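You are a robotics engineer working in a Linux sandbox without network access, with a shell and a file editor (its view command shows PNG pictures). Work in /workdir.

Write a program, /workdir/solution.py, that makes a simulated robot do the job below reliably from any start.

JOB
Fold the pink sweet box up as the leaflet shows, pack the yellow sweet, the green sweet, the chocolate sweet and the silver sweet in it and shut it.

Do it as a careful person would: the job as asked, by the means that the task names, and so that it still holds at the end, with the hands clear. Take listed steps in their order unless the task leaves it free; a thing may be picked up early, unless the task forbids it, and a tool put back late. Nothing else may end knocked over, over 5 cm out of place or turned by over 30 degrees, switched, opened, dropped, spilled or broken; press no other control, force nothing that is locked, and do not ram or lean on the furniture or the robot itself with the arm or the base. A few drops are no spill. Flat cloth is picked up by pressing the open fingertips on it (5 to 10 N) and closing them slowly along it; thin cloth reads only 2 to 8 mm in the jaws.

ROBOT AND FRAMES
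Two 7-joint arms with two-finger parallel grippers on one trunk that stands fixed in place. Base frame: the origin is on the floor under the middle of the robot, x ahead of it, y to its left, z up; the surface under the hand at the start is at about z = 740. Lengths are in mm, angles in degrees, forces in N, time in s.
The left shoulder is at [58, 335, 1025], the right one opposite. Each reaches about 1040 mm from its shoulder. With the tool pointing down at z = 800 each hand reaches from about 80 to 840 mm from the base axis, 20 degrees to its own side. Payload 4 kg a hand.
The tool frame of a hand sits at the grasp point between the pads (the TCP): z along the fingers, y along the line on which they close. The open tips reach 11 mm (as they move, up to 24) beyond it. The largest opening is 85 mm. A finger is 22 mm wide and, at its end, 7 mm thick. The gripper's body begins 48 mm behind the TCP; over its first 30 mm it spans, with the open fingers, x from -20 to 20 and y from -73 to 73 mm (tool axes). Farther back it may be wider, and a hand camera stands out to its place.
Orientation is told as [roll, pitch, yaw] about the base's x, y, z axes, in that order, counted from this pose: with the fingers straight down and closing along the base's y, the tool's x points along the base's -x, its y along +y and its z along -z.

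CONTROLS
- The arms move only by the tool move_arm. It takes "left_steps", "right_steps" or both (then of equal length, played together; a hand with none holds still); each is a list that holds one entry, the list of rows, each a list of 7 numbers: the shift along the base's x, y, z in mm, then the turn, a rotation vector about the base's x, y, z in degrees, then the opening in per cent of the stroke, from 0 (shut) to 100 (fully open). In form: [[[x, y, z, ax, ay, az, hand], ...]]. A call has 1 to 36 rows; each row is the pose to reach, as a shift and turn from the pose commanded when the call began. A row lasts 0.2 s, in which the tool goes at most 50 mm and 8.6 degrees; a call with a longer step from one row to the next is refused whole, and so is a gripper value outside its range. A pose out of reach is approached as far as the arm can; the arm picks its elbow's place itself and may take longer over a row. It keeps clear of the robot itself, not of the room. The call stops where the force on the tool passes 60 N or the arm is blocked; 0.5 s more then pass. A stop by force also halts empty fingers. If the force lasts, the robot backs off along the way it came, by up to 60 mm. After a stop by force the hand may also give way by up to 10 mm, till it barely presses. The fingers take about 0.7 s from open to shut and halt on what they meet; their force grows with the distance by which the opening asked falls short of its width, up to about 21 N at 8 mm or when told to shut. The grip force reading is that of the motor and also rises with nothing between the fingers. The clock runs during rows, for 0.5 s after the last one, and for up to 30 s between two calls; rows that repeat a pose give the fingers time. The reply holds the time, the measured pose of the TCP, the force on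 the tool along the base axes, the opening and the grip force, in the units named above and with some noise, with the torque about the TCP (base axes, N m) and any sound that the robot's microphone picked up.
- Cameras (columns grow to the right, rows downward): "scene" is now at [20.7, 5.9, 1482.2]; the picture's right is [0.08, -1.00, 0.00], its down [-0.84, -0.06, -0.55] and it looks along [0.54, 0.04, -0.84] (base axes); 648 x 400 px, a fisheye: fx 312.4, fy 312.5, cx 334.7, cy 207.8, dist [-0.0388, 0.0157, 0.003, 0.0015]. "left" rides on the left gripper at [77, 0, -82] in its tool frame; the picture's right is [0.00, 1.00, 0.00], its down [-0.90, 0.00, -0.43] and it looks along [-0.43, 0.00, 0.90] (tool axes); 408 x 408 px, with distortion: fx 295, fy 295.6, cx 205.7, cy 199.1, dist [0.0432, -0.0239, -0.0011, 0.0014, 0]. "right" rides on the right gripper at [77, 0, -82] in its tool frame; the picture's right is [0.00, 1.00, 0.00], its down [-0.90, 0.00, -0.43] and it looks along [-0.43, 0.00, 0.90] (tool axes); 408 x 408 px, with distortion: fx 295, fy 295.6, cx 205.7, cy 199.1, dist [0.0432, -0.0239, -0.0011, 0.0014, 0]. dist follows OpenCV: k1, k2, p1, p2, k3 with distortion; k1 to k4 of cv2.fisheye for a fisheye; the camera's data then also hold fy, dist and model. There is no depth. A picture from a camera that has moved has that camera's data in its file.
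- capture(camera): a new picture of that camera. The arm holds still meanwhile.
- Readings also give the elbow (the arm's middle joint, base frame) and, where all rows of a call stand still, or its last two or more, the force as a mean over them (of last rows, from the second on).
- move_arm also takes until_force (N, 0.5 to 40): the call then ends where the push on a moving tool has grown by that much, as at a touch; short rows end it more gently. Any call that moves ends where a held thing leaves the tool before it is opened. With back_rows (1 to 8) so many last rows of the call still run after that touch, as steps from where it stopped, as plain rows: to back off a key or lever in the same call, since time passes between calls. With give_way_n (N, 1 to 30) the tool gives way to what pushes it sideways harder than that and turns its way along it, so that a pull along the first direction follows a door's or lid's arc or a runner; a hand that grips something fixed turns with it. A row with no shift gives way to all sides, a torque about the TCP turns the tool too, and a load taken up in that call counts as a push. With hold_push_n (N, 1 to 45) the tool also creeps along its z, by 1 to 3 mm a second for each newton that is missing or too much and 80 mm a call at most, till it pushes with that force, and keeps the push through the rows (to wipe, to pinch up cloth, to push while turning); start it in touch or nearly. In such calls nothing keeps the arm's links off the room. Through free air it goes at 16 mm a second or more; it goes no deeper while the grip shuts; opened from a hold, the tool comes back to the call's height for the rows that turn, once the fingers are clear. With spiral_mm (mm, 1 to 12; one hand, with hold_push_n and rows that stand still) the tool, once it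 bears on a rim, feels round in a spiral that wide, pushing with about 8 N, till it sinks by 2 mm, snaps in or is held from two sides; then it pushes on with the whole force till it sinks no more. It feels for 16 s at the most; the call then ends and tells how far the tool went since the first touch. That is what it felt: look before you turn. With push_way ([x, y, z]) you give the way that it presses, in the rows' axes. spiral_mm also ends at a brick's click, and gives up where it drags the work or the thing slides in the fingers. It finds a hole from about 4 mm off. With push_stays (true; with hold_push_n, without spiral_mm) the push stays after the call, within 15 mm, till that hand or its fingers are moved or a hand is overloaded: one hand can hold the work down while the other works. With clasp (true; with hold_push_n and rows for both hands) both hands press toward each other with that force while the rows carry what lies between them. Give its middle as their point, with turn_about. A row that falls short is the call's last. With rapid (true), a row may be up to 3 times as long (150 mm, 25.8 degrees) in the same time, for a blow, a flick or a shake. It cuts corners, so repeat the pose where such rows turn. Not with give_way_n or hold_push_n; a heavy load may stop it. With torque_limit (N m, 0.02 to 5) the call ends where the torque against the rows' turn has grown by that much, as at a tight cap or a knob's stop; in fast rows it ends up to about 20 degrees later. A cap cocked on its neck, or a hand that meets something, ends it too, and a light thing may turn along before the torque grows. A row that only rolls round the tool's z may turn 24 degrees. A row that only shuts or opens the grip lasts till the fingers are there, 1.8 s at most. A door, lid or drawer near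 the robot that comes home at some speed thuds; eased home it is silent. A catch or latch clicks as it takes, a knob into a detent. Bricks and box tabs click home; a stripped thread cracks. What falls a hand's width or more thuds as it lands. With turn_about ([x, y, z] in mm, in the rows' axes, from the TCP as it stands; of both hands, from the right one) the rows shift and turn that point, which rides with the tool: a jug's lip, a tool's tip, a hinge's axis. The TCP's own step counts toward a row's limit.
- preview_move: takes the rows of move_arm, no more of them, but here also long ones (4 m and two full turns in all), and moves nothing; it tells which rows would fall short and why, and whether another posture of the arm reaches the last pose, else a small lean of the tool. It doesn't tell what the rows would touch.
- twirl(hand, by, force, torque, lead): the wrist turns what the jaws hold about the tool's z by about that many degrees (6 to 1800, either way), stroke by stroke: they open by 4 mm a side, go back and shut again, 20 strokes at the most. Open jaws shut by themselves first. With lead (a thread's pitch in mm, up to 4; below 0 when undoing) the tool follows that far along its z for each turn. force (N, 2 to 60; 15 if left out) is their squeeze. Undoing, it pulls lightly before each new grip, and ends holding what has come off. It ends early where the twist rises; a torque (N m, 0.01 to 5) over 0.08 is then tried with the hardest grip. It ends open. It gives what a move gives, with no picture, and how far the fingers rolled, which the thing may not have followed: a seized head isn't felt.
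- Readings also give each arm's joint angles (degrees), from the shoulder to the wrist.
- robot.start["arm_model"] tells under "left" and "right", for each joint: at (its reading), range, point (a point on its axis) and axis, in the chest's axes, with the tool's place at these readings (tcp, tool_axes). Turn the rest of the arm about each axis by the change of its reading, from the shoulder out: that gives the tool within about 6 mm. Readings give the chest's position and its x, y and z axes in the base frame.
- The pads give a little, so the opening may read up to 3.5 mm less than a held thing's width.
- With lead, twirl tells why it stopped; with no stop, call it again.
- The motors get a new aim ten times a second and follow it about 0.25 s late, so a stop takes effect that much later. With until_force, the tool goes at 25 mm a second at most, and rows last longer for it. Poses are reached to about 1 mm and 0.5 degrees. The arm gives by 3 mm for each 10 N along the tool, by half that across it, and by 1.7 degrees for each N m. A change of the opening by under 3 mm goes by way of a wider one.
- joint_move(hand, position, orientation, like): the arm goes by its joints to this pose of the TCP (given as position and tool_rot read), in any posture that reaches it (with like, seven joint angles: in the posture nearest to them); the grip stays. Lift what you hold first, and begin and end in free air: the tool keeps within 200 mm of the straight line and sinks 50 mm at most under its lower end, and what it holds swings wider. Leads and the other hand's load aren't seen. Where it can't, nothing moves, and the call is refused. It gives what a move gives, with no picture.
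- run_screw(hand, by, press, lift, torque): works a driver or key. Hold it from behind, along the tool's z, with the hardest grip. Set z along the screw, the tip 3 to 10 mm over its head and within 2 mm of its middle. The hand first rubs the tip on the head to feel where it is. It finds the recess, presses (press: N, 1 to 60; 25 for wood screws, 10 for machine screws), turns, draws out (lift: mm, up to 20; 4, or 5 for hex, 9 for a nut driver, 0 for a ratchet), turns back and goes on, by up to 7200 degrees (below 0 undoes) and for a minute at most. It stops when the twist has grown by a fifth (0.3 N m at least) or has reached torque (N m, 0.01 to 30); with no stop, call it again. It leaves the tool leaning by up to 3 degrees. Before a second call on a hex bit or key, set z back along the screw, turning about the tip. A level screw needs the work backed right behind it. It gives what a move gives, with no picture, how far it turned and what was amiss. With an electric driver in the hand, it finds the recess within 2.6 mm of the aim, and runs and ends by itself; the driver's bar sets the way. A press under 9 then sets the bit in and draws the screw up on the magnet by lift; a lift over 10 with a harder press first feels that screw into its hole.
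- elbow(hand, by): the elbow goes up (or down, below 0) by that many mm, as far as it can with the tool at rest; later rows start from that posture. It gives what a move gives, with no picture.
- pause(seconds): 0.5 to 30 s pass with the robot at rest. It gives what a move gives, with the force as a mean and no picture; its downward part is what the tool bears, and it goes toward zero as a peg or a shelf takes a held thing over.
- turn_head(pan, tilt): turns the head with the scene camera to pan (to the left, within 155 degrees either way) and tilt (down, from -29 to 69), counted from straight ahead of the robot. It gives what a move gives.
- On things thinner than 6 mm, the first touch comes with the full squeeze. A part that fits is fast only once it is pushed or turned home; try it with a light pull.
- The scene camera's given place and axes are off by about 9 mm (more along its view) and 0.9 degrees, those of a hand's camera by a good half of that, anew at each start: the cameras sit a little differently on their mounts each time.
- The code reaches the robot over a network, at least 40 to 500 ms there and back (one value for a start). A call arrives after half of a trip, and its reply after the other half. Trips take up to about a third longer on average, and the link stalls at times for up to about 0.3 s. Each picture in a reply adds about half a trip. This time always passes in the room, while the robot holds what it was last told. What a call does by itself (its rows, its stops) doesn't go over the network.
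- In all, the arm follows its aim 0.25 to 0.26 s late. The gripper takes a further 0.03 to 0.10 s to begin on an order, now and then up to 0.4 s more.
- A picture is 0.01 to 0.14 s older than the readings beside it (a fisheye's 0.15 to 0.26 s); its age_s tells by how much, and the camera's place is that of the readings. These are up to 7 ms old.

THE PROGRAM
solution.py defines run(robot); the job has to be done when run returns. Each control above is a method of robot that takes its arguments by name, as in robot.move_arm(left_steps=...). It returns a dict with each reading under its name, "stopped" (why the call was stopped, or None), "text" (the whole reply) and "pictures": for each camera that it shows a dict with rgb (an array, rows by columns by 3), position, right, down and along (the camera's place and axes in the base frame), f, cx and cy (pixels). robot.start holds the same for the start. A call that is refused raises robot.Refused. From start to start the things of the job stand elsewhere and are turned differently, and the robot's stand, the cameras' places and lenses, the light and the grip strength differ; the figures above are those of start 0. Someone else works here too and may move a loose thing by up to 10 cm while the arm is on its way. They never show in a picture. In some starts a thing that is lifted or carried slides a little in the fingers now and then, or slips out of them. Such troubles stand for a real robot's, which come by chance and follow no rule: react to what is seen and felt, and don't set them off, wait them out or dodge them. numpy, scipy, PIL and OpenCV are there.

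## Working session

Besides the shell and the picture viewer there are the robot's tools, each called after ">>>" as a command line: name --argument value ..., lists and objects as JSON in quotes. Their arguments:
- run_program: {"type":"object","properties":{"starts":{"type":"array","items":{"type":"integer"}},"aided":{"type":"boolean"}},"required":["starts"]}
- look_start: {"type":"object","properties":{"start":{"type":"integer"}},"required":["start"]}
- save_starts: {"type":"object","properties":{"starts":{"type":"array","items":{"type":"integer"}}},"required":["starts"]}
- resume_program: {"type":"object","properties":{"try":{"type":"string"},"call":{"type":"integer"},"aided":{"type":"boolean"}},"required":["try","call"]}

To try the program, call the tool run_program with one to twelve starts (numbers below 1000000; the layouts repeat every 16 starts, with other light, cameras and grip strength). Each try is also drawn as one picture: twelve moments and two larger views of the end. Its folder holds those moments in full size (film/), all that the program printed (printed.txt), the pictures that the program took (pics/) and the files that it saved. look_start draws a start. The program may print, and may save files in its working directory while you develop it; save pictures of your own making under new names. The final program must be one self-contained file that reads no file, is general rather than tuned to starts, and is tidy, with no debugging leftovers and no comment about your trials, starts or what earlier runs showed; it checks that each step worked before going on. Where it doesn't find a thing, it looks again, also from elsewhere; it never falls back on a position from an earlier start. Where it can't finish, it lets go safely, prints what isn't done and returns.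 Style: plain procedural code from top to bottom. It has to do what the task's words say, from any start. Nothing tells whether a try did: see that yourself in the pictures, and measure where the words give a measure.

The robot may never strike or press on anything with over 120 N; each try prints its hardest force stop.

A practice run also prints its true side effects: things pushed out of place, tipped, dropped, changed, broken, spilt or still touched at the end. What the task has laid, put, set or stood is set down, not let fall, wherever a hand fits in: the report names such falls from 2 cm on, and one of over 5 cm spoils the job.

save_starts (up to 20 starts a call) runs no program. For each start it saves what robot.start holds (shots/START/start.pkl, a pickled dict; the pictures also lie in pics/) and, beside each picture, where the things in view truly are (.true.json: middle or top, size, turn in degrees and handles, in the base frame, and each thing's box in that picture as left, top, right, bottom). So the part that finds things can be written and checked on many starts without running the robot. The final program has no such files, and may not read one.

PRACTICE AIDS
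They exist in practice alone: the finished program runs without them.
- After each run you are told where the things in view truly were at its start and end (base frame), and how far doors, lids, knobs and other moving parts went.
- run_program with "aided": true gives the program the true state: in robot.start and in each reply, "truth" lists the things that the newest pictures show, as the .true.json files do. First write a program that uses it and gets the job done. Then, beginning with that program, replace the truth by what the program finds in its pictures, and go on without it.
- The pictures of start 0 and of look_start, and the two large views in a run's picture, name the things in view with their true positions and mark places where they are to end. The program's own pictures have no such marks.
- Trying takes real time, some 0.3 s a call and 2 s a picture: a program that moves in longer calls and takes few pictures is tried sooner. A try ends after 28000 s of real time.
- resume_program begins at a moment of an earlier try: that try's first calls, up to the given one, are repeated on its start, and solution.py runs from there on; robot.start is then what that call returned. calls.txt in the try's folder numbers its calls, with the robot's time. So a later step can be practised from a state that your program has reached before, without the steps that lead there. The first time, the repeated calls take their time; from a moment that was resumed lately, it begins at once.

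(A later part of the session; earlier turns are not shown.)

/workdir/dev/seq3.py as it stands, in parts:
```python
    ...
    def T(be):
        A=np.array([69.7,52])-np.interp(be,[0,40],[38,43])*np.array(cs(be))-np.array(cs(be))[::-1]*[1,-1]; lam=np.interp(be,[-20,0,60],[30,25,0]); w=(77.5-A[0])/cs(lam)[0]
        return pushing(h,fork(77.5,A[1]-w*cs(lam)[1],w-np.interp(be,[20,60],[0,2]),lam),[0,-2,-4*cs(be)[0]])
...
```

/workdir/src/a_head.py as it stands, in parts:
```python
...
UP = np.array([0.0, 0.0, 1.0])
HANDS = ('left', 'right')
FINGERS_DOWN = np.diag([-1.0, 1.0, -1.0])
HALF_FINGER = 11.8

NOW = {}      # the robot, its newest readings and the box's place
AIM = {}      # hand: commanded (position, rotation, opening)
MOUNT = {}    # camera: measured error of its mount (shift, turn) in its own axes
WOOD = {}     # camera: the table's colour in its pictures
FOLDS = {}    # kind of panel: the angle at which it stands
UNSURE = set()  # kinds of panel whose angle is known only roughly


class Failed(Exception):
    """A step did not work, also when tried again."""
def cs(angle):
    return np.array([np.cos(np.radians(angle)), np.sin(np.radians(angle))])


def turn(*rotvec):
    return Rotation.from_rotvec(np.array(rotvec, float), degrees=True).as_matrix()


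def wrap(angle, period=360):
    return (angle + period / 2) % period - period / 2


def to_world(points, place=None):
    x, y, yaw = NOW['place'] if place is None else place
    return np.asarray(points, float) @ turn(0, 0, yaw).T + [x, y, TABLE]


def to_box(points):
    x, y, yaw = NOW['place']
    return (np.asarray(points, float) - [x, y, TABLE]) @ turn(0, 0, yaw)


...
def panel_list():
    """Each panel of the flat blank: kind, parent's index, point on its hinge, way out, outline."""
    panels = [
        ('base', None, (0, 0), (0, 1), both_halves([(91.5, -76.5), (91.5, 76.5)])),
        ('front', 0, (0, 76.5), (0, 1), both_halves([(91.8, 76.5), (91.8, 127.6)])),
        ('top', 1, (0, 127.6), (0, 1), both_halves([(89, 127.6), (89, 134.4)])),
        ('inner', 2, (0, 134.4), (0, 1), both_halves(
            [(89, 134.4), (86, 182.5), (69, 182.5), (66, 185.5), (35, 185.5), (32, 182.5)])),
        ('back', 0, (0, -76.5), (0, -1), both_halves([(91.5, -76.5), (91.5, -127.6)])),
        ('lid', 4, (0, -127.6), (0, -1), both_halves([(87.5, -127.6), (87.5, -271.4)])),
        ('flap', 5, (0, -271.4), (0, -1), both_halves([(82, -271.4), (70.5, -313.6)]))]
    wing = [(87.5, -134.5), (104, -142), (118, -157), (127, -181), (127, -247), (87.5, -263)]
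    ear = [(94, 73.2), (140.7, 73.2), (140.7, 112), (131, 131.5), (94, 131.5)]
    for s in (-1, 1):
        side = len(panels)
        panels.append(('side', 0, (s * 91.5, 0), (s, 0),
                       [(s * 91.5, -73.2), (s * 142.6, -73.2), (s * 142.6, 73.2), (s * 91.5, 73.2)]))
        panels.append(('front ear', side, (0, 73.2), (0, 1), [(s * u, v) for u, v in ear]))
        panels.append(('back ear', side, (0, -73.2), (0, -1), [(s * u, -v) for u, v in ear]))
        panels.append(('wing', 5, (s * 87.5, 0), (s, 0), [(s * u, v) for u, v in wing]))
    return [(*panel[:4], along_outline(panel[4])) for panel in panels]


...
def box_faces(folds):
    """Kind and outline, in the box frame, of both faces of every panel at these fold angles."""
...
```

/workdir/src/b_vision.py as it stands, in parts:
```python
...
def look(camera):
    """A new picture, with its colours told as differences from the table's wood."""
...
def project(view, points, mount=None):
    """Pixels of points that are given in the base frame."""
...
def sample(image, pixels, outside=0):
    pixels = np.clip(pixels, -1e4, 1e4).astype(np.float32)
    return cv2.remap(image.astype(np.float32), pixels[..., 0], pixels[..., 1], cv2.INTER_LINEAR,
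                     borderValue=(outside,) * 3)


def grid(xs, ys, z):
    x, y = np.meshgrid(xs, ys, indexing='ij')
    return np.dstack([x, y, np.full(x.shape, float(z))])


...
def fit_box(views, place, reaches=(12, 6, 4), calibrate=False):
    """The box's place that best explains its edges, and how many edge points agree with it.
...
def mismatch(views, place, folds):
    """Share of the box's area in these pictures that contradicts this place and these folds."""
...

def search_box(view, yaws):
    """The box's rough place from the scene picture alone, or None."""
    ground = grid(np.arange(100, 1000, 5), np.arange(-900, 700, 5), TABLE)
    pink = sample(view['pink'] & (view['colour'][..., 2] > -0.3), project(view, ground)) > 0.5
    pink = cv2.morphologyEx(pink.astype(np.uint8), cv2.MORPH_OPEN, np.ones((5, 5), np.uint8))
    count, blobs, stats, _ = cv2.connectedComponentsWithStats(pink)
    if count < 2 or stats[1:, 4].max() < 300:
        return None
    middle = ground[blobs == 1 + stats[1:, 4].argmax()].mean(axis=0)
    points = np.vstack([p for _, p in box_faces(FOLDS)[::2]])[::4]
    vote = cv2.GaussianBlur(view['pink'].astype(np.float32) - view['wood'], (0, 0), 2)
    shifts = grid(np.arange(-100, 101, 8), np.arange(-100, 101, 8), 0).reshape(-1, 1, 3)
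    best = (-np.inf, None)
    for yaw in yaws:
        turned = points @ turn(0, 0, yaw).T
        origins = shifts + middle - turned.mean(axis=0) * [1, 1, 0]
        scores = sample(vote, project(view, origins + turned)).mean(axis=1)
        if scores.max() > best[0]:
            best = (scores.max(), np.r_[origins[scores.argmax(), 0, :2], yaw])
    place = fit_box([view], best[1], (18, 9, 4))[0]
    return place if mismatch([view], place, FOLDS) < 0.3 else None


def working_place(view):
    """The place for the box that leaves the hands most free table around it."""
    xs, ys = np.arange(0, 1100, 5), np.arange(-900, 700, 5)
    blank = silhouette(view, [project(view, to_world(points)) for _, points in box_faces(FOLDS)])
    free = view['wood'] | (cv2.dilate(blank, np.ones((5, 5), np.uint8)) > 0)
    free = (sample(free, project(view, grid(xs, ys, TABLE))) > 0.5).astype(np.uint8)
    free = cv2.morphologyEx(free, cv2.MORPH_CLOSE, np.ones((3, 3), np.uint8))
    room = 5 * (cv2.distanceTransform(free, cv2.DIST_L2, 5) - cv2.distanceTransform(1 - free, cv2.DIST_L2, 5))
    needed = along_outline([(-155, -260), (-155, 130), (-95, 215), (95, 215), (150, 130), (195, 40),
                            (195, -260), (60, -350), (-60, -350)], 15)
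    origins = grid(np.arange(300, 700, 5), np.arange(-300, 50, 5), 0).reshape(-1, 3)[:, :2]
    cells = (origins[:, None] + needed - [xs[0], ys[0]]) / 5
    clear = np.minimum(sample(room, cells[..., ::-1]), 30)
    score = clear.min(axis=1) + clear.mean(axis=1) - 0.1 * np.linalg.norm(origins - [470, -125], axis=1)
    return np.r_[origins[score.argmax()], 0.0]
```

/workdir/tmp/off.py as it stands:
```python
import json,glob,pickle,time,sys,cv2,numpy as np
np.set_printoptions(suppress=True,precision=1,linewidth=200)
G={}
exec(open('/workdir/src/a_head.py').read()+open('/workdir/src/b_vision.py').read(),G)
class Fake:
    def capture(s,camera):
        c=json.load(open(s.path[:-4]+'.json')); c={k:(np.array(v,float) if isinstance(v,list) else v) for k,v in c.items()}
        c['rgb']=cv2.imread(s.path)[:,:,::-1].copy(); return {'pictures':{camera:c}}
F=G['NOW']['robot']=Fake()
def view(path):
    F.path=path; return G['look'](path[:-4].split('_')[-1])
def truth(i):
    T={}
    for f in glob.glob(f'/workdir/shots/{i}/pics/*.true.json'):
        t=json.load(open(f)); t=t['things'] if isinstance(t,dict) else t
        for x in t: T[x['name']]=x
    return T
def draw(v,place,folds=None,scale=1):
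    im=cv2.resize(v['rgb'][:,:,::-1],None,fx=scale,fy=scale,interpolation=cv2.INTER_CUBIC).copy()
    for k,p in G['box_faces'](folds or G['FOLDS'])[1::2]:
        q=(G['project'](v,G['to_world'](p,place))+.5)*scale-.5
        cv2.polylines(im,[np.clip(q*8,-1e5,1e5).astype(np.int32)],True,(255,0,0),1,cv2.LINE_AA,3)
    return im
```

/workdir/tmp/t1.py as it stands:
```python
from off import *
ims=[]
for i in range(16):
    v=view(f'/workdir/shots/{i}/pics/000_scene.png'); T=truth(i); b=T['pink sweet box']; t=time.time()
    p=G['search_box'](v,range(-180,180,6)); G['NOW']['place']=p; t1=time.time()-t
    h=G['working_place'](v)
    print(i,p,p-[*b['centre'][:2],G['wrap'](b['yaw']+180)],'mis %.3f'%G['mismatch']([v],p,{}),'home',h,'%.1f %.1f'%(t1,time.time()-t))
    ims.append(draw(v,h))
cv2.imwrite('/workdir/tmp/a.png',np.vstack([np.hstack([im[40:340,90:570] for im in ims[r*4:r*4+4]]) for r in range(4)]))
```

View /workdir/tmp/a.png

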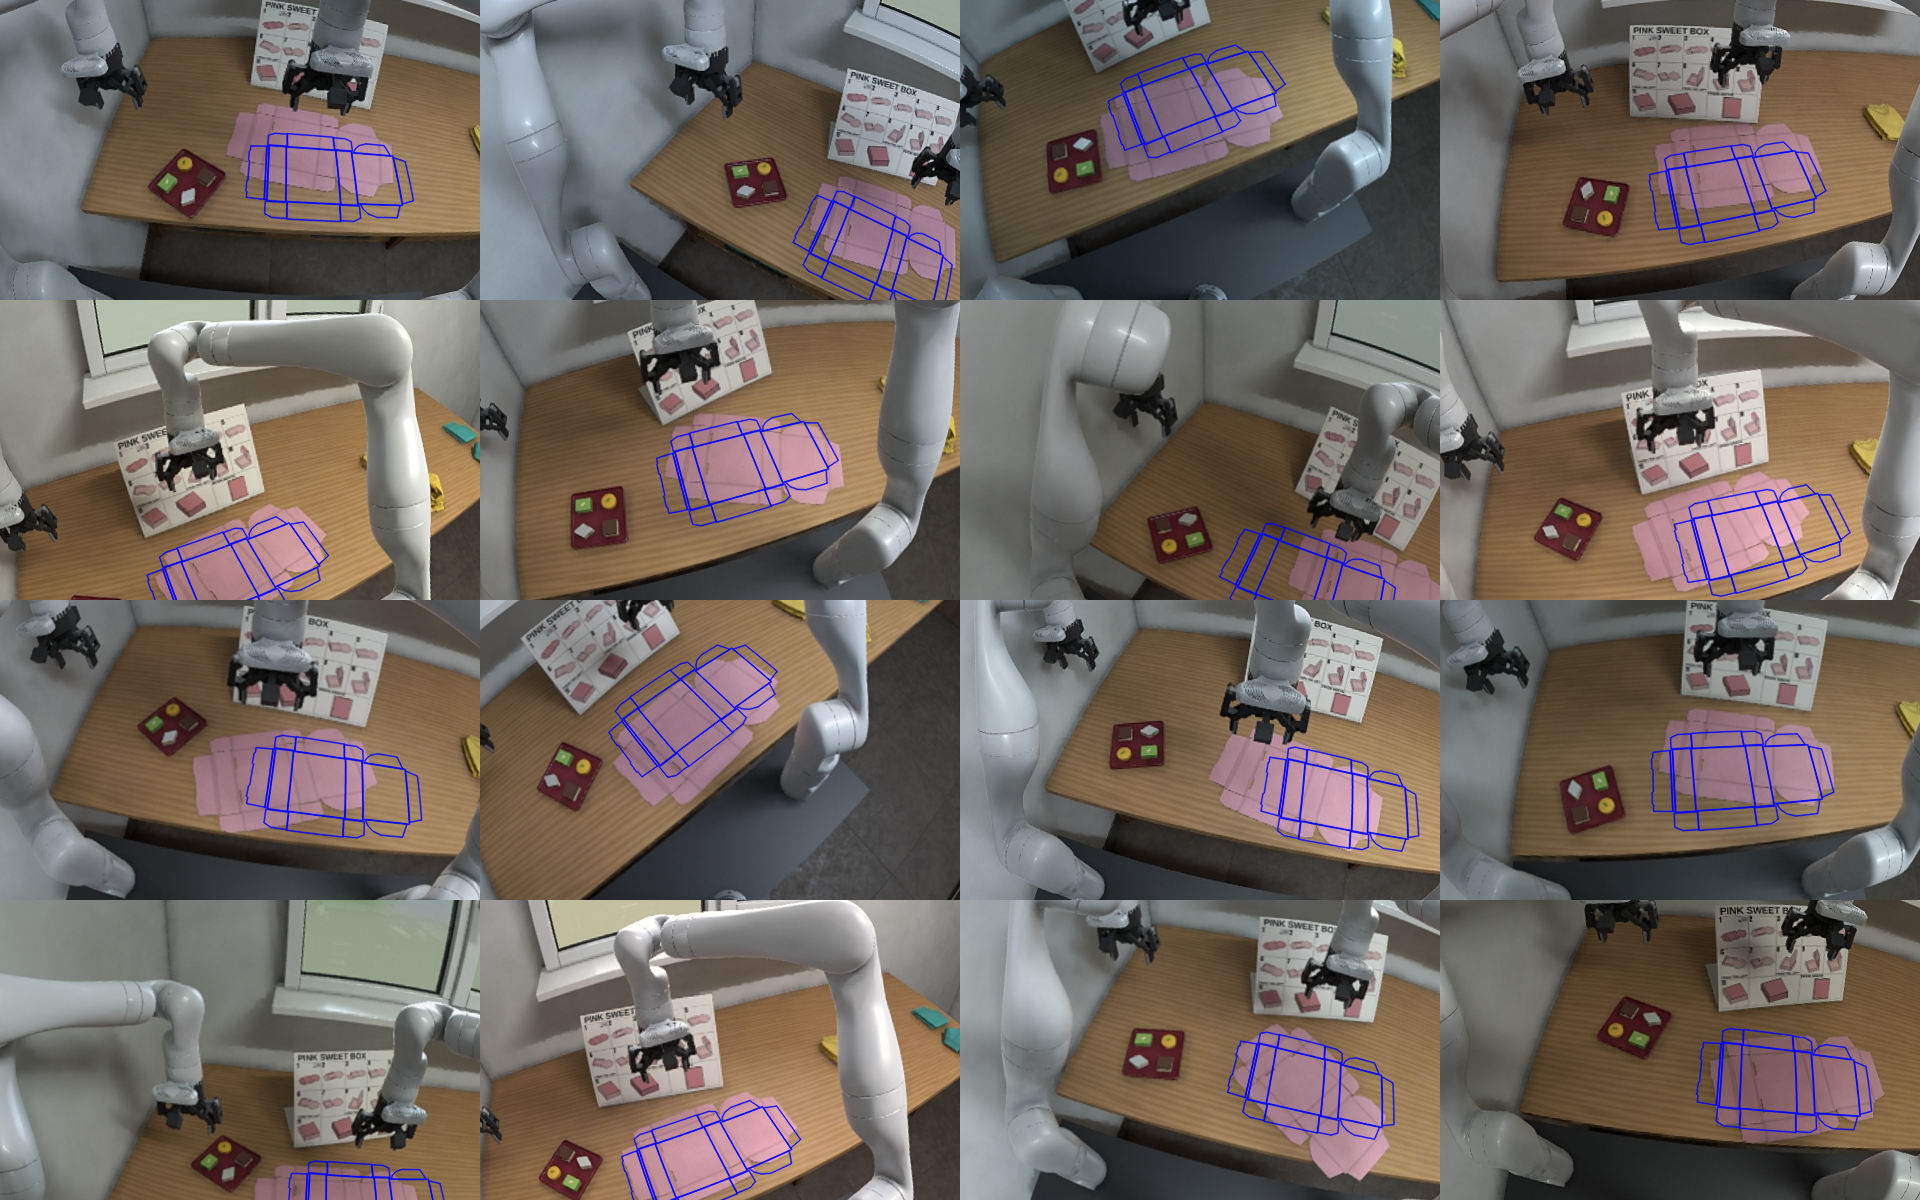

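```bash
cd /workdir; python3 - <<'E'
import re
s=open('src/b_vision.py').read()
a=s.index("    points = np.vstack([p for _, p in box_faces(FOLDS)[::2]])[::4]"); b=s.index("def working_place")
s=s[:a]+'''    points = np.vstack([p for _, p in box_faces(FOLDS)[::2]])[::6]
    vote = cv2.GaussianBlur(view['pink'].astype(np.float32) - view['wood'], (0, 0), 2)
    shifts = grid(np.arange(-100, 101, 10), np.arange(-100, 101, 10), 0).reshape(-1, 1, 3)
    guesses = []
    for yaw in yaws:
        turned = points @ turn(0, 0, yaw).T
        origins = shifts + middle - turned.mean(axis=0) * [1, 1, 0]
        scores = sample(vote, project(view, origins + turned)).mean(axis=1)
        guesses.append((scores.max(), *origins[scores.argmax(), 0, :2], yaw))
    best = max(guesses)
    rival = max((g for g in guesses if abs(wrap(g[3] - best[3])) > 90), default=best)
    places = [fit_box([view], np.array(g[1:]), (24, 12, 6))[0] for g in {best, rival}]
    place = min(places, key=lambda place: mismatch([view], place, FOLDS))
    return place if mismatch([view], place, FOLDS) < 0.3 else None


'''+s[b:]
open('src/b_vision.py','w').write(s)
E
cd tmp; python3 t1.py; cat > t2.py <<'E'
from off import *
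out=[]
for f in ('006_scene','100_right'):
    v=view(f'/workdir/runs/050_start13/pics/{f}.png')
    g=G['grid'](np.arange(700,200,-1),np.arange(100,-500,-1),740)
    out.append(G['sample'](v['rgb'][:,:,::-1],G['project'](v,g)))
    w=G['sample'](v['wood'],G['project'](v,g))>.5
    print([700-np.flatnonzero(w[:,j]).max() for j in range(380,520,20) if w[:,j].any()])
cv2.imwrite('a.png',np.hstack(out))
E
python3 t2.py
```

```text
0 [599.1 -95.4  -8.6] [-0.9 18.6 -0.6] mis 0.046 home [ 495. -150.    0.] 1.8 1.8
1 [ 558.9 -132.9    9.2] [-26.1  -9.9  -0.8] mis 0.021 home [ 475. -125.    0.] 1.2 1.3
2 [ 417.6 -100.4   -7.3] [  3.6 -12.4  -0.3] mis 0.014 home [ 470. -150.    0.] 1.5 1.6
3 [ 514.3 -215.2   -4. ] [ 10.3 -10.2  -1. ] mis 0.009 home [ 425. -190.    0.] 1.2 1.3
4 [ 431.4 -171.1    9. ] [-2.6  3.9 -0. ] mis 0.008 home [ 415. -140.    0.] 1.3 1.4
5 [ 447.2 -178.5  -22.3] [ 5.2 26.5 -0.3] mis 0.007 home [ 415. -150.    0.] 1.6 1.7
6 [ 499.1 -189.3    0.4] [-7.9  3.7 -0.6] mis 0.007 home [445. -15.   0.] 1.8 1.8
7 [ 402.7 -153.8    9.2] [-2.3 10.2  0.2] mis 0.009 home [ 355. -250.    0.] 1.8 1.9
8 [408.4  23.4  17.5] [11.4 11.4  0.5] mis 0.013 home [ 410. -125.    0.] 1.8 1.9
9 [ 345.6 -198.     6.3] [-4.4 -6.   0.3] mis 0.008 home [ 410. -230.    0.] 1.7 1.7
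10 [468.1 -88.5 -11.2] [-7.9 -3.5 -0.2] mis 0.007 home [ 445. -230.    0.] 1.4 1.5
11 [ 448.  -152.6  -11.7] [ 4.  -2.6  1.3] mis 0.006 home [ 375. -125.    0.] 1.8 1.9
12 [ 469.5 -119.9    2.4] [-1.5  2.1 -0.6] mis 0.011 home [ 490. -215.    0.] 1.8 1.8
13 [ 471.1 -133.1    2.3] [-0.9 -7.1  0.3] mis 0.016 home [ 445. -125.    0.] 1.5 1.6
14 [ 472.1 -129.2  -37.2] [25.1  4.8  0.8] mis 0.041 home [ 470. -125.    0.] 1.3 1.4
15 [ 346.1 -213.2   11.8] [ 6.1 -5.2 -0.2] mis 0.040 home [ 360. -175.    0.] 2.0 2.1
[np.int64(268), np.int64(268), np.int64(270), np.int64(254), np.int64(257), np.int64(269), np.int64(269)]
[np.int64(285), np.int64(284), np.int64(284), np.int64(284), np.int64(284), np.int64(283), np.int64(283)][ WARN:0@1.221] global loadsave.cpp:1063 imwrite_ Unsupported depth image for selected encoder is fallbacked to CV_8U.
```

View /workdir/tmp/a.png

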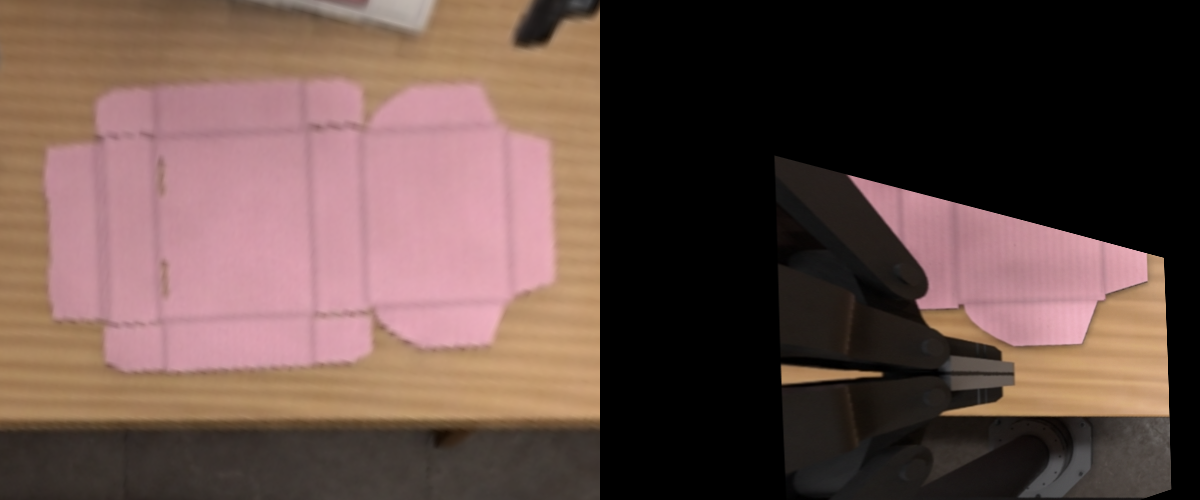

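```bash
cd /workdir/tmp; cat > t3.py <<'E'
from off import *
for i in range(16):
    v=view(f'/workdir/shots/{i}/pics/000_scene.png'); T=truth(i); b=T['pink sweet box']
    true=np.array([*b['centre'][:2],G['wrap'](b['yaw']+180)])
    p=G['search_box'](v,[true[2]]); off=p[:2]-true[:2]
    xs=np.arange(100,1000,2); out=[]
    for y in (-350,-300,-250,-200,-150,-100,-50):
        g=G['grid'](xs+off[0],[y+off[1]],740); f=G['sample'](v['wood']|v['pink'],G['project'](v,g))[:,0]>.5
        f=cv2.morphologyEx(f.astype(np.uint8),cv2.MORPH_CLOSE,np.ones((5,1),np.uint8))[:,0]>0
        j=np.searchsorted(xs,true[0]); a=j-np.argmin(f[j::-1]); e=j+np.argmin(f[j:]); out.append((xs[a]+13,xs[e]))
    out=np.array(out); print(i,'edge',np.median(out[:,0]),'foot',out[:,1],'depth',out[:,1].min()-np.median(out[:,0]))
v=view('/workdir/runs/050_start13/pics/006_scene.png')
im=cv2.resize(v['rgb'][:,:,::-1],None,fx=3,fy=3,interpolation=cv2.INTER_CUBIC).copy()
R=G['turn'](0,0,-12)
for d in (-96,0,48,96):
    P=np.array([[-96,y,-133] for y in (-210,)]+[[d,y,132] for y in np.linspace(-210,210,9)]+[[-96,210,-133]])@R.T+[797,-132,873]
    cv2.polylines(im,[(G['project'](v,P)*3+1).astype(np.int32)],True,(255,0,0),1)
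cv2.imwrite('a.png',im[0:700,500:1400])
E
python3 t3.py
```

```text
0 edge 309.0 foot [784 754 776 814 824 828 838] depth 445.0
1 edge 313.0 foot [896 836 822 814 798 788 772] depth 459.0
2 edge 233.0 foot [728 722 718 710 704 698 690] depth 457.0
3 edge 233.0 foot [634 648 664 676 688 702 718] depth 401.0
4 edge 233.0 foot [652 650 648 644 640 640 636] depth 403.0
5 edge 185.0 foot [698 684 668 654 640 624 554] depth 369.0
6 edge 283.0 foot [670 670 680 688 640 712 698] depth 357.0
7 edge 189.0 foot [594 588 584 578 574 570 564] depth 375.0
8 edge 233.0 foot [838 676 620 622 624 626 632] depth 387.0
9 edge 187.0 foot [660 652 648 642 634 626 620] depth 433.0
10 edge 281.0 foot [772 760 762 764 718 630 696] depth 349.0
11 edge 189.0 foot [600 608 618 628 638 648 658] depth 411.0
12 edge 321.0 foot [754 742 590 720 706 692 682] depth 269.0
13 edge 279.0 foot [766 664 676 686 694 706 714] depth 385.0
14 edge 227.0 foot [734 726 712 700 688 678 666] depth 439.0
15 edge 183.0 foot [640 626 614 600 584 570 558] depth 375.0
```

View /workdir/tmp/a.png

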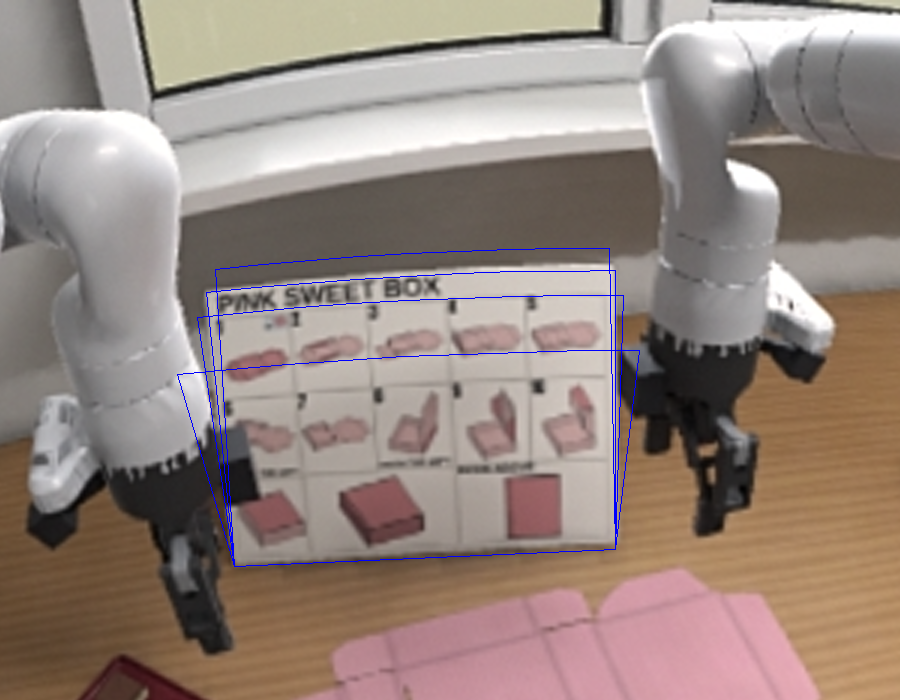

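```bash
cd /workdir
python3 - <<'E'
s=open('/workdir/src/a_head.py').read()
s=s.replace('''NOW = {}      # the robot, its newest readings and the box's place
AIM = {}      # hand: commanded (position, rotation, opening)
MOUNT = {}    # camera: measured error of its mount (shift, turn) in its own axes
WOOD = {}     # camera: the table's colour in its pictures
FOLDS = {}    # kind of panel: the angle at which it stands
UNSURE = set()  # kinds of panel whose angle is known only roughly
''','''NOW = {}        # the robot, the box's place (x, y, yaw) and the place chosen for the work
READ = {}       # the newest readings
AIM = {}        # hand: commanded position, rotation and opening
MOUNT = {}      # camera: measured error of its mount (shift, turn) in its own axes
WOOD = {}       # camera: the table's colour in its pictures
FOLDS = {}      # panel: the angle at which it stands
UNSURE = set()  # panels whose angle is known only roughly
''')
s=s.replace("HALF_FINGER = 11.8\n","HALF_FINGER = 11.8\nENDS = {'near': -1, 'far': 1}\n")
s=s.replace('''    for s in (-1, 1):
        side = len(panels)
        panels.append(('side', 0,''','''    for end, s in ENDS.items():
        side = len(panels)
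        panels.append((end + ' side', 0,''').replace("(('front ear', side","((end + ' front ear', side").replace("(('back ear', side","((end + ' back ear', side").replace("(('wing', 5","((end + ' wing', 5")
s=s.replace("kind","name").replace("Kind","Name")
open('/workdir/src/a_head.py','w').write(s)
s=open('/workdir/src/b_vision.py').read().replace("kind","name")
s=s.replace("[(-155, -260), (-155, 130),","[(-168, -260), (-168, 130),")
s=s.replace("def search_box(",'''def measure_fold(views, name, angles):
    """The one of these angles at which the pictures show this panel; it is kept in FOLDS."""
    FOLDS[name] = float(min(angles, key=lambda a: mismatch(views, NOW['place'], {**FOLDS, name: a})))
    return FOLDS[name]


def search_box(''')
open('/workdir/src/b_vision.py','w').write(s)
E
cat > src/c_move.py <<'E'
# ---------------------------------------------------------------- moving the hands

def measured(hand):
    angles = Rotation.from_euler('xyz', READ[hand + '_tool_rot'], degrees=True)
    return np.array(READ[hand + '_position'], float), angles.as_matrix() @ FINGERS_DOWN


def resync(hand):
    AIM[hand] = (*measured(hand), AIM[hand][2])


def tip_length(opening):
    return 24 - 13 * (opening / 100) ** 2


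def tip(hand):
    """Where the middle of the fingertips is, in the box frame."""
    position, rot = measured(hand)
    return to_box(position + rot[:, 2] * tip_length(AIM[hand][2]))


def force(hand):
    return np.array(READ[hand + '_wrist_force']) @ turn(0, 0, NOW['place'][2])


def world_pose(point, camera, opening=0, tilt=np.eye(3)):
    """Fingertips down at a point of the base frame, the hand's camera toward this bearing."""
    rot = tilt @ turn(0, 0, camera + 180) @ FINGERS_DOWN
    return np.asarray(point, float) - rot[:, 2] * tip_length(opening), rot, opening


def pose(u, v, z, camera, lean=0, opening=0):
    """Fingertips at a point of the box frame, the hand leaning toward +v."""
    return world_pose(to_world([u, v, z]), camera, opening, turn(0, 0, NOW['place'][2]) @ turn(-lean, 0, 0))


def shifted(hand, du=0, dv=0, dz=0):
    position, rot, opening = AIM[hand]
    return position + turn(0, 0, NOW['place'][2]) @ [du, dv, dz], rot, opening


def compliance(hand):
    """How far the tool gives for each newton (mm/N), from the arm's posture."""
    model = NOW['robot'].start['arm_model'][hand]
    position, tool = measured(hand)
    rot, shift = np.array(READ['chest axes']).T, np.array(READ['chest position'])
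    levers = []
    for point, axis, zero, angle in zip(model['point'], model['axis'], model['at'],
                                        READ[hand + '_joint angles']):
        point, axis = rot @ point + shift, rot @ axis
        levers.append(np.cross(axis, position - point))
        swing = turn(*axis * (angle - zero))
        rot, shift = swing @ rot, swing @ (shift - point) + point
    levers = np.array(levers)
    joints = np.diag([1.1e-6] * 4 + [1.8e-6] * 3)
    return levers.T @ joints @ levers + 0.18 * np.outer(tool[:, 2], tool[:, 2]) + 0.12 * np.eye(3)


def pushing(hand, goal, push):
    """The pose to command so that the hand, held up at goal, pushes with this force (box frame)."""
    return goal[0] + compliance(hand) @ turn(0, 0, NOW['place'][2]) @ push, goal[1], goal[2]


def turn_between(a, b):
    return Rotation.from_matrix(b[1] @ a[1].T).as_rotvec(degrees=True)


def move(step=45, hold=0, left=None, right=None, **options):
    """Lead the hands through a pose or a list of poses; True if a touch ended the move early."""
    paths = {hand: path if isinstance(path, list) else [path]
             for hand, path in zip(HANDS, (left, right)) if path is not None}
    rows = [{hand: AIM[hand] for hand in paths}]
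    for i in range(max(map(len, paths.values()))):
        start = rows[-1]
        goal = {hand: path[min(i, len(path) - 1)] for hand, path in paths.items()}
        count = int(np.ceil(max(max(1, np.linalg.norm(goal[h][0] - start[h][0]) / step,
                                    np.linalg.norm(turn_between(start[h], goal[h])) / 8) for h in paths)))
        for share in np.arange(1, count + 1) / count:
            rows.append({h: (start[h][0] + (goal[h][0] - start[h][0]) * share,
                             turn(*turn_between(start[h], goal[h]) * share) @ start[h][1], goal[h][2])
                         for h in paths})
    rows = rows[1:] + rows[-1:] * hold
    while rows:
        far = any(np.linalg.norm(turn_between(AIM[h], row[h])) > 165 for row in rows[:36] for h in paths)
        batch = rows[:20 if far else 36]
        steps = {h + '_steps': [[[float(x) for x in (*(row[h][0] - AIM[h][0]),
                                                     *turn_between(AIM[h], row[h]), row[h][2])]
                                 for row in batch]] for h in paths}
        READ.update(NOW['robot'].move_arm(**steps, **options))
        AIM.update(batch[-1])
        done = len(batch)
        if READ['stopped']:
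            for hand in paths:
                resync(hand)
            if 'left the tool' in READ['text'] and not NOW.get('carrying'):
                done = int(READ['text'].split('stopped in row ')[1].split()[0])
            elif 'until_force' in options:
                return True
            else:
                raise Failed('a move was stopped: %s' % READ['stopped'])
        rows = rows[done:]
    return False


def go(hand, path, step=45, hold=0, **options):
    return move(step, hold, **{hand: path}, **options)


def go_by_joints(hand, goal, like=None):
    """Move in free air to an absolute pose, which also makes AIM exact again."""
    angles = Rotation.from_matrix(goal[1] @ FINGERS_DOWN).as_euler('xyz', degrees=True)
    READ.update(NOW['robot'].joint_move(
        hand=hand, position=[float(x) for x in goal[0]], orientation=[float(a) for a in angles],
        like=like or [float(a) for a in READ[hand + '_joint angles']]))
    AIM[hand] = (goal[0], goal[1], AIM[hand][2])


def press_down(hand, newtons, height):
    """Lower the shut fingers onto the card and leave them pressing; False if it isn't at this height."""
    touched = go(hand, shifted(hand, dz=height - 6 - tip(hand)[2]), 4, until_force=3)
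    if not touched or abs(tip(hand)[2] - height) > 6:
        return False
    way = compliance(hand) @ -UP
    way /= np.linalg.norm(way)
    go(hand, AIM[hand], hold=7, hold_push_n=float(-newtons * way[2]), push_stays=True,
       push_way=[float(x) for x in way])
    return True


def lift_off(hand, height=90):
    """Take the pressure off without dragging the card, and rise."""
    position, rot, opening = AIM[hand]
    unloaded = position + compliance(hand) @ READ[hand + '_wrist_force']
    go(hand, [(unloaded, rot, opening), (unloaded + 12 * UP, rot, opening)], 8, hold=1)
    resync(hand)
    go(hand, shifted(hand, dz=max(1, height - tip(hand)[2])))
    go_by_joints(hand, AIM[hand])


# ---------------------------------------------------------------- finding the box and laying it right

def park(opening=0):
    move(left=world_pose([400, 230, 1020], 90, opening), right=world_pose([400, -430, 1020], -90, opening))


def get_ready():
    """Bring both hands into postures from which they can turn freely over the table."""
    for hand in HANDS:
        AIM[hand] = (*measured(hand), 100)
    NOW['robot'].turn_head(pan=-8, tilt=55)
    move(left=(np.array([420.0, 200, 1050]), *AIM['left'][1:]),
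         right=(np.array([420.0, -250, 1050]), *AIM['right'][1:]))
    go_by_joints('left', world_pose([420, 200, 1030], 90), [-30, 30, -20, 90, 10, 70, -90])
    go_by_joints('right', world_pose([420, -300, 1030], -90), [30, 30, -20, 90, 10, 70, -130])


def survey():
    """Find the flat blank, measure the cameras' mounts on it and choose the working place."""
    for pan in (-8, -30, 15, -8):
        NOW['robot'].turn_head(pan=pan, tilt=55)
        park(100)
        MOUNT.clear()
        views = [look('scene')]
        place = search_box(views[0], range(-180, 180, 6))
        if place is None:
            continue
        middle = to_world([0, -60, 0], place)
        for height, left, right in ((220, 90, -90), (180, 0, 0), (90, 80, -90)):
            move(left=world_pose(middle + [0, 140, height], left, 100),
                 right=world_pose(middle + [0, -140, height], right, 100))
            views += [look('left'), look('right')]
        place = fit_box(views[:5], place, (36, 16), calibrate=True)[0]
        place = fit_box(views, place, (10, 5, 4), calibrate=True)[0]
        if max(mismatch([view], place, FOLDS) for view in views) < 0.15:
            NOW['place'] = place
            NOW['home'] = working_place(views[0])
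            return
    raise Failed('the flat box was not found')


def locate(*cameras):
    """Look where the box is now; gives the pictures and how far it lies from where it was."""
    views = [look(camera) for camera in ('scene', *cameras)]
    before = NOW['place']
    place = fit_box(views, before)[0]
    if mismatch(views[:1], place, FOLDS) > 0.12:
        guess = search_box(views[0], before[2] + np.arange(-60, 61, 6))
        if guess is not None:
            place = min(place, fit_box(views, guess)[0], key=lambda p: mismatch(views, p, FOLDS))
    if mismatch(views, place, FOLDS) > 0.35:
        raise Failed('the box is not to be seen as it should be')
    NOW['place'] = place
    return views, distance(place, before)


def distance(place, other):
    return np.linalg.norm(place[:2] - other[:2]) + 2.5 * abs(wrap(place[2] - other[2]))


def drag_home():
    """Slide the box to the working place under the open fingertips of the left hand."""
    for _ in range(6):
        start, home = NOW['place'], NOW['home']
        if distance(start, home) < 10:
            return
        swing = np.clip(wrap(home[2] - start[2]), -60, 60)
        change = np.r_[home[:2] - start[:2], swing]
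        camera = 70 - max(0, swing)

        def stroke(share, height):
            return world_pose(to_world([0, -10, height], start + share * change), camera + share * swing, 70)

        move(left=stroke(0, 110), right=world_pose(to_world([0, -300, 200], home), -90))
        if locate('left')[1] > 8:
            continue
        go('left', stroke(0, 16))
        if go('left', stroke(0, -4), 4, until_force=3) and tip('left')[2] < 8:
            height = tip('left')[2] - 3.5
            go('left', stroke(0, height), hold=1)
            go('left', [stroke(share, height) for share in np.linspace(0, 1, 21)[1:]], 12, hold=1)
            NOW['place'] = start + change
        lift_off('left', 110)
        locate('left')
    raise Failed('the box could not be slid to a free place')


def hold_box(hand, spot, lean, newtons, other):
    """Press the box on the table at a spot (u, v, z), the other hand waiting at its pose other."""
    camera = 90 if hand == 'left' else -90
    free = HANDS[hand == 'left']
    for _ in range(4):
        if distance(NOW['place'], NOW['home']) > 25:
            drag_home()
        move(**{hand: pose(*spot[:2], 100, camera, lean), free: pose(*other)})
        if locate(hand)[1] > 8:
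            continue
        go(hand, pose(*spot[:2], spot[2] + 14, camera, lean), 30)
        if press_down(hand, newtons, spot[2]) and locate(*HANDS)[1] < 8:
            return
        lift_off(hand)
    raise Failed('the box could not be held down')


E
cat > src/d_fold.py <<'E'
# ---------------------------------------------------------------- folding

def straight(length):
    """Where the edge of a plain panel is (outward, up) at a fold angle, less a way back along it."""
    return lambda angle, back=0: (length - back) * cs(angle)


def hooked(angle, back=0):
    """The same for the wall top and the inner wall, which share the bend and lift the front wall a little."""
    front = min(8, angle / 4) * np.clip((160 - angle) / 60, 0, 1)
    inner = min(angle / 2, max(14, angle - 150))
    return 51.1 * (cs(front) - [1, 0]) + 6.8 * cs(front + angle - inner) + (48.1 - back) * cs(front + angle)


def meet_edge(hand, hinge, way, length, camera, push):
    """Slide the shut fingers along the table till they push on a panel's edge.

    Gives a function for the pose at which the fingers' side is at (outward, up) from the
    hinge and pushes with the given force.
    """
    out = np.r_[way, 0.0]

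    def at(x, z, fx=0, fz=0):
        return pushing(hand, pose(*(np.r_[hinge, z] + out * (x + HALF_FINGER)), camera), fx * out + fz * UP)

    go(hand, at(length + 6, 10), 25)
    go(hand, [at(length + 6, 0, 0, -5), at(length + 1, 0, -3, -5), at(length, 0, -push, -5),
              at(length, 0, -push, -2)], 3, hold=3)
    for i in range(3):
        felt, found = force(hand), (tip(hand)[:2] - hinge) @ way - HALF_FINGER
        if (felt @ out > push - 2 and felt[2] < 3.5) or found < length - 6 or i == 2:
            break
        go(hand, pushing(hand, AIM[hand], (felt @ out - push) * out + (felt[2] - 1.5) * UP), hold=3)
    lag = (to_box(AIM[hand][0]) - to_box(at(found, 0, -felt @ out)[0])) @ out
    offset = found - length if abs(found - length) < 6 else 0
    return lambda x, z, fx=0, fz=0: at(x + offset + lag * min(1, abs(fx) / 6), z, fx, fz)


def lifting_arc(at, shape, top, push):
    """Poses that raise an edge by friction while the fingers keep pushing on it."""
    poses = []
    for angle in np.r_[1.5, 4, 8:top + 1:5.5]:
        (c, s), rub = cs(angle), min(3, angle / 5)
        poses.append(at(*shape(angle), -push * c - rub * s, -0.6 * push * s + rub * c))
    return poses


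def crease(hand, hinge, way, length, camera, end, squeeze, shape=None):
    """Raise a flat panel and bend it over to the angle end, far enough for it to stay folded."""
    shape = shape or straight(length)

    def behind(angle, load=3):
        c, s = cs(angle)
        if angle <= 90:
            x, z = shape(angle)
            return at(x + 1, max(2, z - 13), -load - 7 * c * c, 1.5 * c)
        x, z = shape(angle, 10)
        return at(x + s, z + 1 - c, -load * s, load * c)

    for _ in range(4):
        at = meet_edge(hand, hinge, way, length, camera, 12)
        go(hand, lifting_arc(at, shape, 47, 12), hold=1)
        again = [at(length - 2, length * 0.6), at(length + 6, length * 0.4), at(length + 6, 3), at(length + 6, 2)]
        go(hand, again + [behind(a) for a in (8, 8, 8, *range(14, min(110, end) + 1, 6))], 15, hold=2)
        if np.linalg.norm(force(hand)) > 1.3:
            break
        go(hand, [at(0, length + 15), at(length + 8, length)], 20)
    else:
        raise Failed('a panel could not be raised')
    go(hand, [behind(a, 3 + (squeeze - 3) * max(0, a - 140) / max(1, end - 140))
              for a in (*range(117, end, 7), end)], hold=5)
    go(hand, [behind(a, 0) for a in range(end, 90, -14)] + [at(14, length - 8), at(20, length + 25)])


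def fold_sides():
    hold_box('left', (0, 40, 2), 30, 35, (-160, -30, 80, 0))
    for end, s in ENDS.items():
        go('right', [pose(-100, -60, 100, 0), pose(s * 160, -50, 100, 0)])
        crease('right', (s * 91.5, -30), (s, 0), 51, 0, 162, 24)
        FOLDS.update({end + ' side': 89, end + ' front ear': -37, end + ' back ear': -37})
        UNSURE.update(FOLDS)
    go('right', [pose(100, -120, 120, 0), pose(0, -150, 120, -90)])
    lift_off('left')


def turn_ear(hand, su, sv, camera):
    """Sweep an ear of a standing side round its upright crease, well into the box."""
    def behind(angle, z=15):
        c, s = cs(angle)
        along, normal = np.array([-su * s, sv * c]), np.array([su * c, sv * s])
        return pose(*([su * 92, sv * 73.2] + 40 * along + normal * (10 * abs(c) + 11 * abs(s))), z, camera)

    go(hand, [behind(-66, 80), behind(-66)], 30)
    go(hand, [behind(a) for a in (*range(-50, 150, 12), 150)], hold=2)
    go(hand, [behind(a) for a in (*range(150, 60, -15), 55)] + [behind(55, 85)])


def fork(v, z, width, lean):
    """Open fingers astride the front wall, the outer pad's end at (v, z)."""
    c, s = cs(lean)
    return pose(0, v - width / 2 * c, z + width / 2 * s, 0, lean, float(np.clip(width / 0.85, 0, 100)))


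def roll_front_wall():
    """Raise the front wall, turn the inner wall over it and pinch the two till the tabs click."""
    for _ in range(3):
        at = meet_edge('left', (0, 76.5), (0, 1), 52, 90, 10)
        go('left', lifting_arc(at, straight(52), 52, 10), hold=2)
        raised = np.linalg.norm(force('left')) > 2
        go('left', [at(50, 31), at(60, 21)], 15)
        if raised:
            break
    go('left', pose(0, 160, 100, 90))

    def under_wall(angle):
        if angle < 60:
            return [77.5, 1] + 51.1 * cs(angle) - 15 * cs(60)
        return [77.5, 1] + 36 * cs(angle)

    def over_inner_wall(angle):
        c, s = cs(angle)
        v, z = [69.7 - s, 52 + c] - np.interp(angle, [0, 40], [38, 43]) * cs(angle)
        lean = np.interp(angle, [-20, 0, 60], [30, 25, 0])
        width = (77.5 - v) / cs(lean)[0]
        goal = fork(77.5, z - width * cs(lean)[1], width - np.interp(angle, [20, 60], [0, 2]), lean)
        return pushing('left', goal, [0, -2, -4 * c])

    v = under_wall(20)[0]
    go('left', [fork(v + 30, 95, 85, 30), fork(v + 25, 45, 85, 30), fork(v + 8, 7, 85, 30)], 25)
    go('left', [pushing('left', fork(*under_wall(a), 85, 30), [0, -4, 0]) for a in range(20, 91, 5)], hold=1)
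    go('left', [over_inner_wall(a) for a in (*range(-20, 66, 5), 68)], 8, hold=1)
    for v, z in ((69, 13), (71, 17), (72, 20), (72, 23), (73, 25), (73, 26), (74, 27)):
        go('left', pose(0, v, z, 0), hold=3)
        if READ['left_gripper_width'] < 11:
            break
    pinched = READ['left_gripper_width'] < 11
    go('left', pose(0, 73, 15, 0), hold=2)
    go('left', pose(0, 73, 16, 0, 0, 40), hold=2)
    go('left', pose(0, 73, 100, 0, 0, 40))
    return pinched


def fold_front():
    hold_box('right', (0, -20, 2), -30, 35, (0, 150, 100, 90))
    for end, s in ENDS.items():
        turn_ear('left', s, 1, 90)
        FOLDS[end + ' front ear'] = 85
    go('left', pose(0, 200, 60, 90))
    crease('left', (0, 127.6), (0, 1), 54.9, 90, 178, 10, hooked)
    if not roll_front_wall():
        raise Failed('the front wall did not lock')
    FOLDS.update({'front': 90, 'top': 84, 'inner': 96, 'near side': 90, 'far side': 90,
                  'near front ear': 90, 'far front ear': 90})
    UNSURE.intersection_update({'near back ear', 'far back ear'})
    lift_off('right')


def fold_back_ears():
    hold_box('left', (0, 0, 2), 20, 35, (0, -150, 100, -90))
    for end, s in ENDS.items():
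        turn_ear('right', s, -1, -90)
        FOLDS[end + ' back ear'] = 81
    go('right', pose(-160, -230, 100, -90))
    lift_off('left', 110)


def crease_lid():
    """Crease the wings square.  The flap keeps some spring: that is what holds the lid shut."""
    hold_box('left', (0, -150, 2), 25, 35, (-160, -225, 100, 0))
    for end, s in ENDS.items():
        go('right', [pose(-100, -270, 90, 0), pose(s * 150, -260, 90, 0)])
        crease('right', (s * 87.5, -225), (s, 0), 40, 0, 168, 12)
        FOLDS[end + ' wing'] = 93
    go('right', [pose(100, -330, 90, 0), pose(0, -340, 50, -90)])
    crease('right', (0, -271.4), (0, -1), 42.2, -90, 98, 3)
    FOLDS['flap'] = 53
    UNSURE.update(('flap', 'near wing', 'far wing'))
    lift_off('left', 110)


def way_back(angle):
    """Direction (v, z) of a panel of the back that has been turned up by this angle in all."""
    return cs(angle) * [-1, 1]


def raise_back_wall():
    """Swing the back wall and the lid up by the near wing; they settle leaning back."""
    def on_wing(angle, opening, out=0):
        v, z = [-76.5, 1] + 137 * way_back(angle) + 10 * way_back(angle + 90) + out * way_back(angle + 60)
        return (*pose(-87, v, z, -90, angle - 30)[:2], opening)

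    hold_box('left', (45, -15, 2), 25, 25, (0, -340, 150, -90))
    go('right', [on_wing(0, 35, 90), on_wing(0, 35)], 25)
    go('right', on_wing(0, 0), hold=1)
    go('right', [on_wing(a, 0) for a in range(3, 76, 3)], hold=2)
    go('right', [on_wing(a, 0) for a in range(70, 34, -5)], hold=1)
    go('right', on_wing(35, 35), hold=1)
    go('right', on_wing(35, 35, 90), 25)
    FOLDS['back'] = 28
    UNSURE.update(('back', 'lid'))
    lift_off('left', 110)


E
cat > src/z_run.py <<'E'
def run(robot):
    NOW['robot'] = robot
    READ.update(robot.start)
    get_ready()
    survey()
    drag_home()
    fold_sides()
    fold_front()
    fold_back_ears()
    crease_lid()
    raise_back_wall()
E
cat > src/debug.txt <<'E'


# ======== development logging
import time as _time
np.set_printoptions(suppress=True,precision=1,linewidth=200)
_T={}; _L=open('log.txt','w'); _SEEN=[]
def log(*a):
    print('%4.0f'%READ.get('time_s',0),*a,file=_L,flush=True)
def _take(r):
    if 'truth' in r:
        t=r['truth']; t=t['things'] if isinstance(t,dict) else t
        _SEEN[:]=[x['name'] for x in t]
        for x in t: _T[x['name']]=x
def _angles():
    return ' '.join(f"{''.join(w[0] for w in n[15:].split())}={t['now']:.0f}" for n,t in sorted(_T.items()) if 'now' in t and n in _SEEN and abs(t['now'])>1.5)
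def _err():
    b=_T.get('pink sweet box')
    return b and 'place' in NOW and NOW['place']-[*b['centre'][:2],wrap(b['yaw']+180)]
class _Robot:
    def __init__(s,r): s.r=r; s.start=r.start; s.Refused=r.Refused; s.n=0; s.j7={'left':0,'right':0}; _take(r.start)
    def __getattr__(s,name):
        def call(**k):
            r=getattr(s.r,name)(**k); s.n+=1; _take(r)
            if name!='capture':
                extra=[l for l in r['text'].split('\n') if l and not l.startswith(('time_s','left_','right_','chest','head')) and 'as much as was asked' not in l and 'stops so far' not in l]
                if extra and not ('until_force' in k and len(extra)==1 and 'left the' not in extra[0] and 'blocked' not in extra[0]): log('   ! call',s.n,name,extra)
                for h in HANDS: s.j7[h]=max(s.j7[h],abs(r[h+'_joint angles'][6]))
            return r
        return call
def _wrap(name,after):
    f=globals()[name]
    def g(*a,**k):
        r=f(*a,**k); after(r,*a,**k); return r
    globals()[name]=g
def _hand(h): return f"{h[0]} tip {tip(h)} F {force(h)}"
def _stage(n):
    def f(r,*a,**k):
        R=NOW['robot']; log('==',n,'call',R.n,'j7',R.j7,_angles()); R.j7={'left':0,'right':0}
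    _wrap(n,f)
_wrap('survey',lambda r:log('survey',NOW['place'],'err',_err(),'home',NOW['home'],{c:list(np.round(m,1).tolist()) for c,m in MOUNT.items()}))
_wrap('locate',lambda r,*c:log(' locate',NOW['robot'].n,c,'moved %.1f'%r[1],'err',_err(),'mis',[round(float(mismatch([v],NOW['place'],FOLDS)),2) for v in r[0]]))
_wrap('meet_edge',lambda r,h,hinge,way,L,*a:log('  edge',hinge,'off %.1f'%((tip(h)[:2]-hinge)@way-HALF_FINGER-L),_hand(h)))
_wrap('press_down',lambda r,h,*a:log('  press',r,_hand(h)))
_wrap('crease',lambda r,*a:log('  creased',_angles()))
_wrap('turn_ear',lambda r,*a:log('  ear',_angles()))
for _n in ('drag_home','fold_sides','fold_front','fold_back_ears','crease_lid','raise_back_wall'): _stage(_n)
_run=run
def run(robot):
    try: _run(_Robot(robot))
    finally:
        if 'robot' in NOW: look('scene'); log('END',_angles(),_err())
E
cat > build.sh <<'E'
#!/bin/bash
cd /workdir; cat src/*.py > solution.py; for x in "$@"; do cat src/$x.txt >> solution.py; done; python3 -m py_compile solution.py && wc -l solution.py
E
chmod +x build.sh; ./build.sh debug
```

```text
790 solution.py
```

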